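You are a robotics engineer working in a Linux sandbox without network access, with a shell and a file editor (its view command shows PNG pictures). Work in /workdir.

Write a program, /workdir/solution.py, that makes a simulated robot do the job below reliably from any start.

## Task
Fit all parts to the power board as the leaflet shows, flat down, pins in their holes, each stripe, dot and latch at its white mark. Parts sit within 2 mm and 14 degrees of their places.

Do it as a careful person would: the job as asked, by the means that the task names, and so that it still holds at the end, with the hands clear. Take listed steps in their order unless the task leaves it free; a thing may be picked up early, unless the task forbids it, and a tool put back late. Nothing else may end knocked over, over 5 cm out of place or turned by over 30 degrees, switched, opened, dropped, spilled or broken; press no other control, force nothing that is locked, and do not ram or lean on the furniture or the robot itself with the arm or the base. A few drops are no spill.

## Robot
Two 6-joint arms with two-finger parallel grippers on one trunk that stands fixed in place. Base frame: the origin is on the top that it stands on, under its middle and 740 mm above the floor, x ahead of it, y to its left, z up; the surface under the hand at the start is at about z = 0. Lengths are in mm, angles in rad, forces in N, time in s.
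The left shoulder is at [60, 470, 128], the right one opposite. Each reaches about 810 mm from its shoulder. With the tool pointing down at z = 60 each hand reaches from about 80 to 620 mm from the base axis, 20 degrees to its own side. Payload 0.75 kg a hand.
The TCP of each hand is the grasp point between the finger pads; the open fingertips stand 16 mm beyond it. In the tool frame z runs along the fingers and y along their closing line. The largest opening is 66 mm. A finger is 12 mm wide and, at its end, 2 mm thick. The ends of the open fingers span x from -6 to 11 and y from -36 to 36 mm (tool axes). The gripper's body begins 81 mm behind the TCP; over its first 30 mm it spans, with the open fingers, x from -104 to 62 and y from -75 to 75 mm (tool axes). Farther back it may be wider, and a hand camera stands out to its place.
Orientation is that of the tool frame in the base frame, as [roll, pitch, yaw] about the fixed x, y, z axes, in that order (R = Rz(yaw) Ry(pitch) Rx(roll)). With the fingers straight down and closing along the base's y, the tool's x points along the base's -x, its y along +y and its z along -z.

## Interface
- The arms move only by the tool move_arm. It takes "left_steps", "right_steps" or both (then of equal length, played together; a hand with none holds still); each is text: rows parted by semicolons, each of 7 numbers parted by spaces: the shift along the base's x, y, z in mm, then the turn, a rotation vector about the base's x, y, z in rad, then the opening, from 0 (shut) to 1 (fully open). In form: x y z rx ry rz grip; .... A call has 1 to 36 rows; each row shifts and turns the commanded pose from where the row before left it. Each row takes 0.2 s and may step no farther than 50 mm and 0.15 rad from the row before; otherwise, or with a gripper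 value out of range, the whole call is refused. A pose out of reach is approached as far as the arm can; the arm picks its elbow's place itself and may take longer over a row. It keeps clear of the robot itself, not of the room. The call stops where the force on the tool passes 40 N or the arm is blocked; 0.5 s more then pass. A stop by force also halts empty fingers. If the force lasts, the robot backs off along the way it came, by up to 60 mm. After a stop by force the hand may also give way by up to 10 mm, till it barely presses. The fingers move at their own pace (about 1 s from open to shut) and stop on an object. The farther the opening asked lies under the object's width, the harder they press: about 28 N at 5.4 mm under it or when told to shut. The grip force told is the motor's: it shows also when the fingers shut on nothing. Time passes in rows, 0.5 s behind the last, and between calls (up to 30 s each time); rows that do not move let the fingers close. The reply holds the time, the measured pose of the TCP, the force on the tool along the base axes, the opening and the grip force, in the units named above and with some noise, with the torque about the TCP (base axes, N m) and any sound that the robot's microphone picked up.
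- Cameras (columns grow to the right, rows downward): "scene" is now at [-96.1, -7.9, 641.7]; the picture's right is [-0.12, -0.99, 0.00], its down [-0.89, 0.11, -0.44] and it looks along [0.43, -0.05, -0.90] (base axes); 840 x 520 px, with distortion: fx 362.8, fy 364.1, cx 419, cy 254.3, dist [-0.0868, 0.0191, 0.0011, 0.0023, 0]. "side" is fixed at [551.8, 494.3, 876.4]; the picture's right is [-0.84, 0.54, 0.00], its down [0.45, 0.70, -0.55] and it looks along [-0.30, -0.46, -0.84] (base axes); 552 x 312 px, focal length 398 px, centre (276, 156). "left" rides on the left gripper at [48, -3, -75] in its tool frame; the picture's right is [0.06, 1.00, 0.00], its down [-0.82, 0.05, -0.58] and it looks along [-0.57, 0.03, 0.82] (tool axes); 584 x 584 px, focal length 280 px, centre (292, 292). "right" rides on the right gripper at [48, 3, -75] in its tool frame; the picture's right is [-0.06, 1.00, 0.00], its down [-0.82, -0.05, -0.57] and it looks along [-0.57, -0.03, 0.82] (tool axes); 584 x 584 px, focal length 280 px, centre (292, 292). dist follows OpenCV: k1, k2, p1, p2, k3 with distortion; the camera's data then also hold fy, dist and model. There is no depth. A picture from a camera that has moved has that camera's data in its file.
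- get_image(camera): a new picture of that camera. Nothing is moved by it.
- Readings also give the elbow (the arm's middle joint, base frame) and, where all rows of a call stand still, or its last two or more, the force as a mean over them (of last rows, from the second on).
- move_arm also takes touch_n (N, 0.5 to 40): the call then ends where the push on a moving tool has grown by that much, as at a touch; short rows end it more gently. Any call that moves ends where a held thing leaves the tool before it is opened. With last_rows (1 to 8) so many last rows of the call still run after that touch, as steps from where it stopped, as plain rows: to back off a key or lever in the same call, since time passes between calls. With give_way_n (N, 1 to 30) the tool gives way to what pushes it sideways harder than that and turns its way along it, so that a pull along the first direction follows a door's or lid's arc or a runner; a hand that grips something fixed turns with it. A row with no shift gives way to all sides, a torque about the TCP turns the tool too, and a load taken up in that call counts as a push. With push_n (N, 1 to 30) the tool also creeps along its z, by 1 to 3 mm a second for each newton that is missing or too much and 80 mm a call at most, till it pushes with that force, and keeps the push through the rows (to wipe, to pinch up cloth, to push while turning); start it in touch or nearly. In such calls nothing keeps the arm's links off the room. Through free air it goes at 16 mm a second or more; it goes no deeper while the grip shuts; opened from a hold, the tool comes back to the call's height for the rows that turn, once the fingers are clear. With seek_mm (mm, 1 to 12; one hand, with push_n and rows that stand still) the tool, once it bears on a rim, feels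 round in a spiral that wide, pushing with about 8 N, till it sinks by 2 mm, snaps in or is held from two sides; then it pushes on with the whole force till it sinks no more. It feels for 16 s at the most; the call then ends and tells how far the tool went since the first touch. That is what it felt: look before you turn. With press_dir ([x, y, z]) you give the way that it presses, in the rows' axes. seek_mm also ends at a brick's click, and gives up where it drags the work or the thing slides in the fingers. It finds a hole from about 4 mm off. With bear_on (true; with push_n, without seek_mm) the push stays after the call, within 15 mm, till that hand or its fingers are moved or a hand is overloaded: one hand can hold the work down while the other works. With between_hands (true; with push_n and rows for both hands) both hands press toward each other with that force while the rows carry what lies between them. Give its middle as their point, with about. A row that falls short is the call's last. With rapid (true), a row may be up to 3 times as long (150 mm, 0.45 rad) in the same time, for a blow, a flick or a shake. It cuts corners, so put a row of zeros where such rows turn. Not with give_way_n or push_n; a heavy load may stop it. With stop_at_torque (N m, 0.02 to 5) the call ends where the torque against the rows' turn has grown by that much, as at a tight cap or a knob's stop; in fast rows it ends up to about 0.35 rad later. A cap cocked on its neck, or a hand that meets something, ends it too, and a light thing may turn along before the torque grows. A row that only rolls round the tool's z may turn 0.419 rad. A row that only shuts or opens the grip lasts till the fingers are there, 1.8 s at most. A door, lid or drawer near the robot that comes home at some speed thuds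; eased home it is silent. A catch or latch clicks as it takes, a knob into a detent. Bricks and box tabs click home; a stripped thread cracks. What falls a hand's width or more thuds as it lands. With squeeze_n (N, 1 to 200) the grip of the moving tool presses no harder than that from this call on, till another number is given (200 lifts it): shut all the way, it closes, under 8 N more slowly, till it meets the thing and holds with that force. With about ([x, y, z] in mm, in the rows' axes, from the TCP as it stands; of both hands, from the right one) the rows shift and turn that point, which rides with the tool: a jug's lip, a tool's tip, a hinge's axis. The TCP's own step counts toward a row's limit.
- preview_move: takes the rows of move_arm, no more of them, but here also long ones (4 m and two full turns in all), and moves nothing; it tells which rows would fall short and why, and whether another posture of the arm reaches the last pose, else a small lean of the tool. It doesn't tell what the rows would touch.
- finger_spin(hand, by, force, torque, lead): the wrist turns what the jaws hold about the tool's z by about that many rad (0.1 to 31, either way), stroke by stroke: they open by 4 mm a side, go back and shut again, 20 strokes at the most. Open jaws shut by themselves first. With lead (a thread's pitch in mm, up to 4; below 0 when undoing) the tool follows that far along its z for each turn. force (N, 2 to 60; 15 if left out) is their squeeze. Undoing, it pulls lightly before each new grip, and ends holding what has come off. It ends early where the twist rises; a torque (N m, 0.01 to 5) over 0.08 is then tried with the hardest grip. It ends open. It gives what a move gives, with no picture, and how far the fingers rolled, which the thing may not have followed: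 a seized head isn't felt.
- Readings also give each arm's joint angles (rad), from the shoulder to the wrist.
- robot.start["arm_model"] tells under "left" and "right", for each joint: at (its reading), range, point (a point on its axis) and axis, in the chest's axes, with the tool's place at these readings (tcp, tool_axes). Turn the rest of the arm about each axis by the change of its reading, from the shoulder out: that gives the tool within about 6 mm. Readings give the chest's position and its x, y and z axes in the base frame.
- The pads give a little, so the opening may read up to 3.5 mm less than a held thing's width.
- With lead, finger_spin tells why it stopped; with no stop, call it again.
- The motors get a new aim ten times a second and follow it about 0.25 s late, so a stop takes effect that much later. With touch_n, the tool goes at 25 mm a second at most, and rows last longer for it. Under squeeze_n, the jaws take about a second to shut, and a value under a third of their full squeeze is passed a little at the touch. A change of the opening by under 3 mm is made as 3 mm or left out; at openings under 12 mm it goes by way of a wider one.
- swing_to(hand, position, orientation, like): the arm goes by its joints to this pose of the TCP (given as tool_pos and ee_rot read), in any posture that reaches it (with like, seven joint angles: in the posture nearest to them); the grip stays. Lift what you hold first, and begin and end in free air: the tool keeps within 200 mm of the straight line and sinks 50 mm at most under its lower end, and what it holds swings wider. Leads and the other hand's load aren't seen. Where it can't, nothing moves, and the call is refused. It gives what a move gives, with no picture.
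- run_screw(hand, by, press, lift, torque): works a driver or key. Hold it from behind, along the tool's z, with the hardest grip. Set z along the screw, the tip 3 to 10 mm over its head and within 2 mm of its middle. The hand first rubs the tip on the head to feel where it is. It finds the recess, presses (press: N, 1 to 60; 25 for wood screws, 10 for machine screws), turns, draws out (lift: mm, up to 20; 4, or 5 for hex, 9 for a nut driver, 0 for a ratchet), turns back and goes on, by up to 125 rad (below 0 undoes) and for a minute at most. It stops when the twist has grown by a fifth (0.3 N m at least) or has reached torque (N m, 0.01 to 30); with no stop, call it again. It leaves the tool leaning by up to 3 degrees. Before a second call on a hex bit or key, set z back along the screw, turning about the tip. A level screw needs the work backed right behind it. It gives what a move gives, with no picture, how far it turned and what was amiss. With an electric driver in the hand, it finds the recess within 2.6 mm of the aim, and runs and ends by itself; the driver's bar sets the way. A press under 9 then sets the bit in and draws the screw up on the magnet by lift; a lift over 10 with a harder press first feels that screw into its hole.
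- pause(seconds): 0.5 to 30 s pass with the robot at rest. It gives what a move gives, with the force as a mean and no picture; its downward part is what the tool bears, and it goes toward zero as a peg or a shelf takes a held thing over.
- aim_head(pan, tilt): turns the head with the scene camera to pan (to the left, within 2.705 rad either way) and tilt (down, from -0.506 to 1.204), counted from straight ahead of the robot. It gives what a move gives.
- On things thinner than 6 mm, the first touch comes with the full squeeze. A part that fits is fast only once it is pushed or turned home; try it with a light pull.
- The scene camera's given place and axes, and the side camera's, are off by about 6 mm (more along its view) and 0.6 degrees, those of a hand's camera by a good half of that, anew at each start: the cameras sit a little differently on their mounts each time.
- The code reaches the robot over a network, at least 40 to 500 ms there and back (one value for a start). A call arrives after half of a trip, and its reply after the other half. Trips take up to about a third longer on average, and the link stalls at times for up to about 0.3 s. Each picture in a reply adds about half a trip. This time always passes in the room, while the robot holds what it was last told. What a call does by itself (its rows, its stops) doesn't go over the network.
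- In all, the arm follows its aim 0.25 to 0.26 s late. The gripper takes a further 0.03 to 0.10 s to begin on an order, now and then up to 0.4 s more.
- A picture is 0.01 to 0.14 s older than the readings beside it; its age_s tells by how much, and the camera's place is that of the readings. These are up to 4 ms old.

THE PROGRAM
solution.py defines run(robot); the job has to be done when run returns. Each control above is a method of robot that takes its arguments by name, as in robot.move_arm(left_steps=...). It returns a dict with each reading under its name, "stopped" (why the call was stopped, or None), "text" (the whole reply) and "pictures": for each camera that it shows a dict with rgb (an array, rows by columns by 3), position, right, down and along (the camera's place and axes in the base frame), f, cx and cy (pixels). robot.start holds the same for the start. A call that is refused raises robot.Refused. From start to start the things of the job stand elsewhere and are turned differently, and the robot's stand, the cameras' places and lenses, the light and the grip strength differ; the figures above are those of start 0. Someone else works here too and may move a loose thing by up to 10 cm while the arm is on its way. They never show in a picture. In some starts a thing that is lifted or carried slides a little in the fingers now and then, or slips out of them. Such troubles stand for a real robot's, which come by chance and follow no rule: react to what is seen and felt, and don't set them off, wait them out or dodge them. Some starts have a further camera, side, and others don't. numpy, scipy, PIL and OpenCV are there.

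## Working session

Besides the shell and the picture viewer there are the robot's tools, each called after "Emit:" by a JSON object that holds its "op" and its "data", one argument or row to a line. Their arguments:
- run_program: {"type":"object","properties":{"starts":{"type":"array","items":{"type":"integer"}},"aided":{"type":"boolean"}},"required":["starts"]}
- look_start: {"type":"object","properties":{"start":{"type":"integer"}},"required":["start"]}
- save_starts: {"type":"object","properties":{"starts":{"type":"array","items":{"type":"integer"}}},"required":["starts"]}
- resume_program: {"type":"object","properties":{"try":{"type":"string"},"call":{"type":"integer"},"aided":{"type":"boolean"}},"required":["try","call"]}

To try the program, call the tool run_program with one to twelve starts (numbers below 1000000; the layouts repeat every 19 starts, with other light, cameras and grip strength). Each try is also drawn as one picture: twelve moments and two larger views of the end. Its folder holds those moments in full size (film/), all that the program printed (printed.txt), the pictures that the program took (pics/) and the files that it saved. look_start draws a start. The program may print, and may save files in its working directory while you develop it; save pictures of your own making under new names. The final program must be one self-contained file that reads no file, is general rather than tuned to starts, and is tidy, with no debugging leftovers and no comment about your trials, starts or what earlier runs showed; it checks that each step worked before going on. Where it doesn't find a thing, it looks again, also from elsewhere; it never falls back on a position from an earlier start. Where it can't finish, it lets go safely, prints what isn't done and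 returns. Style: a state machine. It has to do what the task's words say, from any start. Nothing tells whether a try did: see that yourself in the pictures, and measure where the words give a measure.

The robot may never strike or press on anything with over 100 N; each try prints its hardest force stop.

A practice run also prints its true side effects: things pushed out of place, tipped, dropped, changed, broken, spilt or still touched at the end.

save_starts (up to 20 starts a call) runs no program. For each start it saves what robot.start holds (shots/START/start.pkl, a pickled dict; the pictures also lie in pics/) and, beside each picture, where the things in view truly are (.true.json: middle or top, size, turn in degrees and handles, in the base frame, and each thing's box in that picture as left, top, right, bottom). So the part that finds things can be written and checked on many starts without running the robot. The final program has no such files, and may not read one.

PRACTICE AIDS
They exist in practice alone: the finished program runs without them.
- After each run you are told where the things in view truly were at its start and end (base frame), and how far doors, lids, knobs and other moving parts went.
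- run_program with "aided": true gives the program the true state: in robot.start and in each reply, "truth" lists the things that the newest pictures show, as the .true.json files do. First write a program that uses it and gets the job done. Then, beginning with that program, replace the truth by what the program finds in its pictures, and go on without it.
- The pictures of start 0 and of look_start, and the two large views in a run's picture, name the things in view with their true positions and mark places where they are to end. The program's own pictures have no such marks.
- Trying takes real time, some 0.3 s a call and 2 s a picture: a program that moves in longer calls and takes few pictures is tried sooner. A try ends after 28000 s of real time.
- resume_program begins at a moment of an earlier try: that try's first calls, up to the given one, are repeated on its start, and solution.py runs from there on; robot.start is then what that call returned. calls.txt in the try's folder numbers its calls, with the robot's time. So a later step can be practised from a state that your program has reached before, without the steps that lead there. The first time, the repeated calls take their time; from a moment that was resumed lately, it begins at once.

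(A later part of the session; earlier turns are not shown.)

```bash
cd /workdir; wc -l src/*.py; ls dev tmp runs | head -150
```

```text
    16 src/00_head.py
   175 src/10_geometry.py
   207 src/20_board.py
   247 src/30_parts.py
    53 src/35_colours.py
   276 src/40_vision.py
   127 src/45_room.py
   247 src/50_arm.py
   158 src/55_survey.py
   256 src/60_plan.py
   448 src/70_job.py
  2210 total
dev:
__pycache__
build.py
core.py
data.py
drv.py
go.sh
harness.py
kin.py
rv.py
x1.py
x2.py
x3.py
x4.py
xcommon.py

runs:
002_start2
003_start0
004_start0
004_start1
004_start17
005_start0
006_start0
007_start0
007_start1
007_start17
007_start8
008_start1
009_start1
009_start4
010_start1
010_start2
010_start3
011_start0
011_start1
011_start2
011_start3
012_start0
012_start10
012_start11
012_start12
012_start2
012_start3
012_start4
012_start5
012_start6
012_start7
012_start8
012_start9
013_start0
013_start10
013_start13
013_start14
013_start15
013_start16
013_start17
013_start18
013_start2
013_start7
013_start9
014_start0
014_start1
014_start4
015_start1
015_start2
015_start4
015_start8

tmp:
a.png
b.png
c.png
c1.py
cand1.pkl
cand11.pkl
cand12.pkl
cand13.pkl
cand14.pkl
cand15.pkl
cand16.pkl
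cand17.pkl
cand18.pkl
cand2.pkl
cand3.pkl
cand4.pkl
cand5.pkl
cand6.pkl
cand7.pkl
cand8.pkl
cols.pkl
conf0.pkl
conf1.pkl
crops.pkl
err0.py
err1.py
errdata.pkl
f1.py
f1.txt
f2.py
f3.py
f4.py
f5.py
f6.py
f7.py
f8.py
f9.py
fit0.png
fit1.png
fit17.png
fit8.png
fits.pkl
foam1.py
foam2.py
foam3.py
g1.py
g2.py
g3.py
h.py
holes.pkl
homs.pkl
homs2.pkl
hs.png
hs2.png
keep.pkl
keep.py
keep2.py
l1.py
lag.py
m1.py
m2.py
map0.py
map1.py
map2.py
mont.py
mosaic.png
o0.txt
o1.txt
p1.py
p2.py
p3.py
p4.py
parts1.pkl
parts11.pkl
parts12.pkl
parts13.pkl
parts14.pkl
parts15.pkl
parts16.pkl
parts17.pkl
```

```bash
cd /workdir; cat src/70_job.py
```

```text
# ---------------------------------------------------------------- the job

# Doubts of a part's pose (mm, rad): one that rests, in the base's axes, and one that is held, in the tool's.
RESTING = (1.5, 1.5, 0.2, 0.01, 0.01, 0.05)
GRIPPED = (0.4, 1.0, 0.4, 0.02, 0.04, 0.02)
SLIPPED = (3.0, 1.0, 3.0, 0.05, 0.3, 0.05)
SURVEY_SPOTS = [(120, 60), (130, 230), (120, 360), (-20, 370), (-160, 330), (-200, 200), (-190, 60)]


class Job:
    """The state machine. Each state is a method that does one step, checks it and gives the next state."""
    PATIENCE = 10  # setbacks over one place

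    def __init__(self, robot):
        self.robot, self.rng, self.print = robot, np.random.default_rng(0), Print()
        self.arms = [Arm(robot, name) for name in SIDES]
        self.room = self.arm = self.place = self.part = self.step = None
        self.hold = None  # the part's pose in the tool frame, while it is held
        self.setbacks = collections.Counter()
        self.shunned = collections.defaultdict(list)  # for each kind, where a close look did not find it
        self.reviews = 0

    def run(self):
        state = self.prepare
        while state:
            note(state=state, job=self) #D
            try:
                state = state()
            except (Setback, self.robot.Refused) as setback:
                note('SETBACK', state.__name__, setback) #D
                self.setbacks[self.place] += 1
                state = self.recover if self.setbacks[self.place] < 2 * self.PATIENCE else self.finish

    # ------------------------------------------------------------ looking

    def use(self, arm):
        """Makes this arm the one at work, and parks the other."""
        if self.arm not in (None, arm):
            self.arm.travel(self.room.blocks(), Arm.PARK)
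        self.arm = arm

    def look_at(self, target, ranges, cost):
        """A view of the target from a posture that is free, easy and cheap by this cost of joints and eye."""
        arm, blocks = self.arm, self.room.blocks()
        wary = blocks + [slab(pose(), (2000, 2000), 35)]
        q, eyes = arm.viewpoints(target, ranges, self.rng)
        costs = arm.strain(q) + cost(np.nan_to_num(q), unit(eyes - target))
        for _ in range(8):
            k, _ = cheapest(costs, lambda some: np.where(arm.clearance(wary, q[some]) < AMPLE, np.inf, 0))
            path = None if k is None else arm.route(blocks, q[k])
            if path is not None:
                arm.move(path)
                return arm.look()
            costs[k] = np.inf
        raise Setback('no view')

    def look_down_at(self, target):
        return self.look_at(target, (250, 280), lambda q, up: 0.15 * abs(q - self.arm.q).max(1) + 8 * (1 - up[:, 2]))

    def look_round(self, target, count, views=(), steep=0.75):
        """Close views of the target, each from another side."""
        views = list(views)

        def cost(q, up):
            alike = sum((up @ unit(view.pose[:3, 3] - target)).clip(0) ** 6 for view in views)
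            return 0.2 * abs(q - self.arm.q).max(1) + 2.5 * alike + 8 * (steep - up[:, 2]).clip(0)

        while len(views) < count:
            views.append(self.look_at(target, (130, 160), cost))
        return views

    def sweep(self, arm):
        """Views from above of this arm's half of the work area."""
        self.use(arm)
        return [self.look_down_at(carry(self.room.station, (x, y * arm.side, 10))) for x, y in SURVEY_SPOTS]

    def seek_board(self, view):
        """The camera's pose over the board, which may be well off its guess, or None."""
        board, told = self.room.board, view.pose
        _, found, scale = self.print.search(view, board, 60, np.radians(np.arange(-9, 10, 3)), (0.88, 0.94, 1, 1.06, 1.13))
        found[:3, 3] = told[:3, 3] + (found[:3, 3] - told[:3, 3]) / scale
        view.pose = board @ inv(found) @ told
        points, _ = self.print.register(view, board, (20, 0.1))
        camera, view.pose = inv(board) @ view.pose, told
        return camera if len(points) > 25 else None

    def loose(self, kind):
        return [part for part in self.room.parts if part.shape.kind == kind and not part.place]

    def open_places(self):
        return [place for place in PLACES if all(part.place != place for part in self.room.parts)]

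    def discover(self, chart, kind, count, *barred):
        known = [part.block for part in self.room.parts] + self.room.fixtures() + self.shunned[kind] + list(barred)
        found = chart.find(shapes()[kind], count, known + [slab(pose(), (25, 900), 100)], self.rng)
        note('found', kind, [(p.shape.kind[:7], round(p.quality, 1), p.middle.round()) for p in found]) #D
        self.room.parts += found

    # ------------------------------------------------------------ states: getting to know the place

    def prepare(self):
        """Parks the arms, and finds the board and the station with the head's camera."""
        for arm in self.arms:
            arm.swing(Arm.PARK)
        self.arm = None
        for pan, tilt in ((0, 1.1), (0.3, 1.0), (-0.3, 1.0), (0, 0.85)):
            self.robot.aim_head(pan=pan, tilt=tilt)
            view = View(self.robot.get_image(camera='scene')['pictures']['scene'])
            score, board, _ = self.print.search(view, pose(p=(310, 0, BOARD_Z)), 180, np.radians(np.arange(0, 360, 4)))
            if score > 0.6:
                view.gain = balance([view], board)
                station, share = find_station([view], 2.0, np.radians(np.arange(-20, 21)))
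                if share > 0.6:
                    self.room = Room(station, board)
                    return self.calibrate
        raise Setback('the board is not to be seen')

    def calibrate(self):
        """Learns where the hands truly are from their views of the board, and surveys the parts."""
        sightings, views = [], {}
        for arm in self.arms:
            self.use(arm)
            mine = []

            def cost(q, up):
                apart = lengths((q[:, None] - [view.q for view in mine + [arm]]) * [2, 1, 1, 1, 1, 0.6]).min(1)
                return 0.5 * abs(q - arm.q).max(1) - apart.clip(0, 1.2) * bool(mine) + 3 * (0.75 - up[:, 2]).clip(0)

            for _ in range(14):
                target = carry(self.room.board, self.rng.uniform(-1, 1, 3) * (50, 30, 0))
                view = self.look_at(target, (230, 270) if len(mine) < 2 else (170, 240), cost)
                camera = self.seek_board(view)
                if camera is not None:
                    mine.append(view)
                    sightings.append((arm, view.q, camera))
                    self.room.board, misses = calibrate(self.arms, sightings, self.room.board)
                    if (misses[-len(mine):] < 3).sum() >= 8:
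                        break
            else:
                raise Setback('the arm could not be measured')
            note('calibrated', arm.name, misses.round(1)) #D
            arm.gain = balance(mine, self.room.board)
            views[arm] = mine + self.sweep(arm)
        for arm, view in ((arm, view) for arm in views for view in views[arm]):
            view.tool, view.gain = arm.tool_at(view.q), arm.gain
            view.pose = view.tool @ arm.mount
        self.views = sum(views.values(), [])
        return self.survey

    def survey(self):
        """Finds the station's edges and the parts in the views."""
        views, self.views = self.views, None
        self.room.station, _ = find_station(views, 1.0, yaw_of(self.room.station) + np.radians(np.arange(-3, 3.1, 0.25)))
        self.room.slits = [slit for side in SLITS for slit in find_slits(views, self.room.station, side)]
        chart = Chart(self.room, views)
        for kind in KINDS:
            lacking = sum(place.kind == kind for place in PLACES) - len(self.loose(kind))
            if lacking > 0:
                self.discover(chart, kind, lacking, Block(self.room.board, (*BOARD_HALF + 14, 60)))
        return self.choose

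    # ------------------------------------------------------------ states: one part

    def choose(self):
        """Takes the next place of the leaflet, and the nearest part for it."""
        places = [place for place in self.open_places() if self.setbacks[place] < self.PATIENCE]
        if not places:
            return self.review
        self.place = places[0]
        seat = (self.room.board @ self.place.pose)[:3, 3]
        self.part = min(self.loose(self.place.kind), default=None,
                        key=lambda part: norm(part.middle - seat) - 300 * part.named)
        return self.examine if self.part else self.search

    def search(self):
        """Looks for a part that is not where it was: round that spot first, then everywhere."""
        kind = self.place.kind
        if self.part:
            spot = self.part.middle
            self.room.parts.remove(self.part)
            self.part, before = None, len(self.loose(kind))
            views = [self.look_down_at(spot * (1, 1, 0) + shift) for shift in 60 * rz(np.arange(3) * 2.1)[:, :, 0]]
            self.discover(Chart(self.room, views), kind, 1)
            if len(self.loose(kind)) > before:
                return self.choose
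        if not self.loose(kind):
            self.room.parts = [part for part in self.room.parts if part.named or part.quality > 2.5]
            arms = sorted(self.arms, key=lambda arm: arm is not self.arm)
            views = [view for arm in arms for view in [*self.sweep(arm), self.look_down_at(self.room.board[:3, 3])]]
            self.discover(Chart(self.room, views), kind, 1)
        if not self.loose(kind):
            self.shunned[kind].clear()
            self.setbacks[self.place] += 2
            raise Setback(f'the {kind} is not to be seen')
        return self.choose

    def examine(self):
        """Finds from close by how the part lies."""
        part, shape = self.part, self.part.shape
        step = plan(self.room, self.arms, part, self.place, self.rng)
        self.use(step.arm if step.cost < np.inf else self.arms[int(part.middle[1] < 0)])
        views = self.look_round(part.middle, 3)
        floor = float(self.room.floor_at(part.middle))
        where = views, shape, part.middle, 12, floor, self.rng, [part.pose]
        seen = identify(*where, rivals=not part.named)
        last = follow(views[-1:], seen.shape, seen.pose, RESTING, floor=floor)
        note('examined', seen.shape.kind, 'q %.1f last %.1f tilt %.0f' % (seen.quality, last.quality, np.degrees(np.arccos(seen.pose[2, 2]))), #D
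             seen.middle, 'moved', seen.middle - part.middle, '%.0f' % np.degrees(turned_by(shape, seen.pose, part.pose)), fit=(seen.shape.kind, seen.pose, 3)) #D
        if min(seen.quality, last.quality + 0.7) < seen.shape.poor:
            self.shunned[shape.kind].append(Block(pose(p=part.middle), (8, 8, 40)))
            self.setbacks[self.place] += 1
            return self.search
        if seen.shape is not shape:
            part.shape, part.pose, part.named = seen.shape, seen.pose, True
            return self.choose
        upright = seen.pose[2, 2] > 0.8
        if shape.round and shape.two_way and upright:
            part.spun = part.spun and part.named and part.pose[2, 2] > 0.8
            R = turn_onto(part.pose[:3, 2], seen.pose[:3, 2]) @ part.pose[:3, :3]
            seen.pose = pose(R, seen.pose[:3, 3])
        else:
            part.spun = True
        part.pose, part.quality, part.named, part.read = seen.pose, seen.quality, True, upright
        return self.grasp

    def grasp(self):
        """Takes the part, keeping it in sight on the way down, and lifts it."""
        part, shape = self.part, self.part.shape
        step = plan(self.room, self.arms, part, self.place, self.rng)
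        if step.cost == np.inf:
            raise Setback('no way to grip it')
        self.use(step.arm)
        arm, floor = self.arm, float(self.room.floor_at(part.middle))
        note('plan', arm.name, 'cost %.1f' % step.cost, 'final' if step.final else 'rest %.0f' % step.end[2, 2], 'open %.1f' % step.opening, #D
             'closing', step.grip[:3, 1], 'tilt %.0f' % np.degrees(np.arccos(-(part.pose @ step.grip)[2, 2]))) #D

        def goal(height):
            tool = part.pose @ step.grip
            return moved(tool, height * way_out(tool))

        def keep_in_sight():
            fit = follow([arm.look()], shape, part.pose, RESTING, floor=floor)
            note(' sight q %.1f' % fit.quality, gap(fit.pose, part.pose) * [1, 1, 1, 57, 57, 57], fit=(shape.kind, fit.pose, 1)) #D
            if fit.quality < shape.poor - 0.7:
                raise Setback('it is not where it was')
            part.pose = fit.pose

        arm.grip = step.opening
        arm.travel(self.room.blocks(), arm.joints_for(goal(HOVER)))
        keep_in_sight()
        arm.line(goal(16))
        keep_in_sight()
        for height in (6, 0):
            arm.nudge(gap(goal(height), arm.tool)[:3])
        miss = gap(arm.tool, goal(0))
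        note(' arrived', miss[:3] @ arm.tool[:3, :3], miss[3:] * 57, 'dz %.1f' % miss[2], arm.reply[arm.name + '_wrist_force']) #D
        keep_in_sight()
        if miss[2] > 3.5:
            self.room.failures.append(goal(0))
            raise Setback('the fingers did not get down')
        hold = inv(arm.tool) @ part.pose
        arm.set_grip(0)
        self.hold = squared(shape, hold)
        note(' shut %.1f of %.1f' % (arm.opening, width_in(shape, inv(self.hold))), arm.reply[arm.name + '_grip_force']) #D
        if not self.holding():
            self.room.failures.append(goal(0))
            raise Setback('the fingers shut on nothing')
        arm.line(moved(arm.tool, HOVER * EZ))
        self.see_hold(arm.look(), first=True)
        return self.carry

    def holding(self):
        """Whether the part is still between the fingers; if so, the room is told where it is."""
        if self.hold is not None and self.arm.opening < 5:
            self.hold = None
        if self.hold is None:
            self.arm.load = np.zeros((0, 3))
        else:
            self.arm.load, self.part.pose = carry(self.hold, self.part.shape.hull), self.arm.tool @ self.hold
        return self.hold is not None

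    def see_hold(self, view, first=False):
        """Corrects by a view how the part sits in the fingers; gives how it seems to sit now."""
        if not self.holding():
            raise Setback('it slipped out')
        shape, tool, guess = self.part.shape, self.arm.tool, self.part.pose
        fit = follow([view], shape, guess, GRIPPED, tool[:3, :3], held=True)
        shift = norm(carry(fit.pose, shape.middle) - self.part.middle)
        slipped = fit.quality < 0.8 * self.part.quality or shift > 1.2
        note(' hold q %.1f' % fit.quality, np.kron(np.eye(2), tool[:3, :3].T) @ gap(fit.pose @ pose(p=shape.middle), guess @ pose(p=shape.middle)) * [1, 1, 1, 57, 57, 57], 'open %.1f' % self.arm.opening, fit=(shape.kind, fit.pose, 1)) #D
        if slipped:
            fits = [follow([view], shape, moved(guess, spin=angle * tool[:3, 1]), SLIPPED, tool[:3, :3], held=True)
                    for angle in (0, -0.2, 0.2)]
            other = max(fits, key=lambda fit: fit.score)
            note('  slip? q %.1f' % other.quality, other.score / fit.score, np.kron(np.eye(2), tool[:3, :3].T) @ gap(other.pose @ pose(p=shape.middle), guess @ pose(p=shape.middle)) * [1, 1, 1, 57, 57, 57]) #D
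            if other.score > 1.15 * fit.score and other.quality > shape.poor - 0.4:
                fit = other
        if first or slipped:
            self.hold, self.part.quality = inv(tool) @ fit.pose, fit.quality
            self.holding()
        return inv(tool) @ fit.pose

    def carry(self):
        """Decides where the held part goes, and brings it over there."""
        arm, part = self.arm, self.part
        self.step = Planner(self.room, self.arms, part, self.place, arm).first_step()
        note('carry', 'cost %.1f' % self.step.cost, 'final' if self.step.final else 'rest %.0f' % self.step.end[2, 2], self.step.end[:3, 3]) #D
        if self.step.cost == np.inf:
            raise Setback('no way on with this grip')
        arm.travel(self.room.blocks(part), arm.joints_for(moved(self.step.end @ inv(self.hold), HOVER * EZ)))
        if self.step.final:
            return self.insert
        return self.stand if self.step.end[2, 2] > 0.9 and not part.shape.stands else self.set_down

    def let_go(self, room):
        arm = self.arm
        self.holding()
        before = arm.tool #D
        arm.set_grip(width_in(self.part.shape, inv(self.hold)) + room)
        self.hold = None
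        self.holding()
        opened = arm.tool #D
        goal = moved(arm.tool, 12 * way_out(arm.tool))
        arm.line(goal)
        note(' let go', arm.opening, gap(opened, before)[:3], 'lift', gap(arm.tool, goal) * [1, 1, 1, 57, 57, 57]) #D
        arm.line(moved(goal, (HOVER - 12) * way_out(goal)))

    def way_to(self, end, view):
        """The tool's pose at which the held part would be at end, and the part's way there."""
        hold = self.see_hold(view)
        note(' miss', gap(self.arm.tool @ hold, end) * [1, 1, 1, 57, 57, 57], self.arm.reply[self.arm.name + '_wrist_force']) #D
        return end @ inv(hold), gap(end, self.arm.tool @ hold)[:3]

    def set_down(self):
        """Rests the part on a floor, so that it can be taken another way."""
        arm, end = self.arm, self.step.end
        arm.line(moved(self.way_to(end, arm.look())[0], 14 * EZ))
        goal = self.way_to(end, arm.look())[0]
        for height in (4, -0.7):
            arm.nudge((gap(goal, arm.tool)[2] + height) * EZ)
        note(' down', gap(arm.tool @ self.hold, end) * [1, 1, 1, 57, 57, 57], arm.reply[arm.name + '_wrist_force']) #D
        self.let_go(PICK_ROOM)
        self.setbacks[self.place] += 0.5
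        return self.choose

    def feed(self, aim):
        """Lowers the part, slides it to and fro till its pins drop in, and pushes it home."""
        arm, down = self.arm, [0, 0, -1]
        arm.line(moved(aim()[0], 17 * EZ))
        for height in (8, 2):
            arm.nudge(aim()[1] + height * EZ)
        for attempt in range(12):
            way = aim()[1]
            if way[2] > -1.5:
                note('in after', attempt) #D
                return arm.play([np.zeros(6)] * 4, push_n=7, press_dir=down)
            beyond = min(0.4 * attempt, 2.2) * rz(2.6 * attempt)[:, 0]
            arm.nudge(way * (1, 1, 0) + beyond, stride=0.7, rest=6, push_n=4, press_dir=down)
        self.room.failures.append(arm.tool)
        raise Setback('the pins did not drop in')

    def stand(self):
        """Stands the part in a slit of the foam, so that it can be taken from above."""
        self.feed(lambda: self.way_to(self.step.end, self.arm.look()))
        self.let_go(PICK_ROOM)
        self.setbacks[self.place] += 0.5
        return self.choose

    def insert(self):
        """Puts the part into its holes, by the print round them."""
        on_board = inv(self.room.board) @ self.step.end

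        def aim():
            view = self.arm.look()
            board, count = self.print.track(view, self.room.board, carry(self.room.board, on_board[:3, 3]), 3)
            note(' board', count, gap(board @ on_board, self.room.board @ on_board)[[0, 1, 5]] * [1, 1, 57]) #D
            if count < 3:
                raise Setback('the print is not to be seen')
            self.room.shift_board(board)
            return self.way_to(board @ on_board, view)

        self.feed(aim)
        self.let_go(BOARD_ROOM)
        return self.check

    def seated(self, part, place, views):
        seat = self.room.board @ place.pose
        if part.shape.two_way and seat[:3, 0] @ part.pose[:3, 0] < 0:
            seat = seat @ pose(rz(np.pi))
        fit = locate(views, part.shape, carry(seat, part.shape.middle), 3, BOARD_Z, self.rng, [seat])
        miss = gap(fit.pose @ pose(p=part.shape.middle), seat @ pose(p=part.shape.middle))
        note('CHECK', place.label, 'q %.1f' % fit.quality, miss * [1, 1, 1, 57, 57, 57], fit=(part.shape.kind, fit.pose, len(views))) #D
        part.pose = fit.pose
        spin = not (part.shape.round and part.shape.two_way)
        return (fit.quality > part.shape.poor - 0.7 and norm(miss[:2]) < 1.8 and miss[2] < 1.8
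                and turned_by(part.shape, fit.pose, seat, spin) < 0.22)

    def check(self):
        """Makes sure that the part sits flat at its place, the right way round."""
        views = self.look_round(self.part.middle, 2, [self.arm.look()], steep=0.8)
        if not self.seated(self.part, self.place, views):
            raise Setback('it does not sit right')
        self.part.place = self.place
        return self.choose

    # ------------------------------------------------------------ states: setbacks and the end

    def recover(self):
        """Gets the hand clear, and takes the work up again."""
        if self.room is None or not self.room.parts and self.place is None:
            return self.prepare
        arm = self.arm
        if not self.holding() and arm.grip < 5:
            arm.set_grip(30)
        if arm.clearance(self.room.blocks(*[self.part] * self.holding()), arm.q) < AMPLE:
            arm.line(moved(arm.tool, HOVER * way_out(arm.tool)))
        if self.holding():
            self.see_hold(arm.look())
            return self.carry
        return self.choose

    def review(self):
        return self.finish

    def finish(self):
        if self.room:
            self.arm.travel(self.room.blocks(), Arm.PARK)
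        undone = [place.label for place in (self.open_places() if self.room else PLACES)]
        print('Not fitted: ' + ', '.join(undone) if undone else 'All parts are fitted.')


def squared(shape, hold):
    """How a part that lay so between the open fingers sits once they have shut on it."""
    closing = hold[1, :3]
    if shape.round and abs(closing[2]) < 0.7:
        normal = unit(closing * (1, 1, 0))
    else:
        normal = np.sign(closing) * (abs(closing) == abs(closing).max())
    R = turn_onto(hold[:3, :3] @ normal, EY) @ hold[:3, :3]
    across = (shape.hull - shape.middle) @ R[1]
    middle = carry(hold, shape.middle) * (1, 0, 1) - EY * (across.max() + across.min()) / 2
    return pose(R, middle - R @ shape.middle)


def run(robot):
    Job(robot).run()
```

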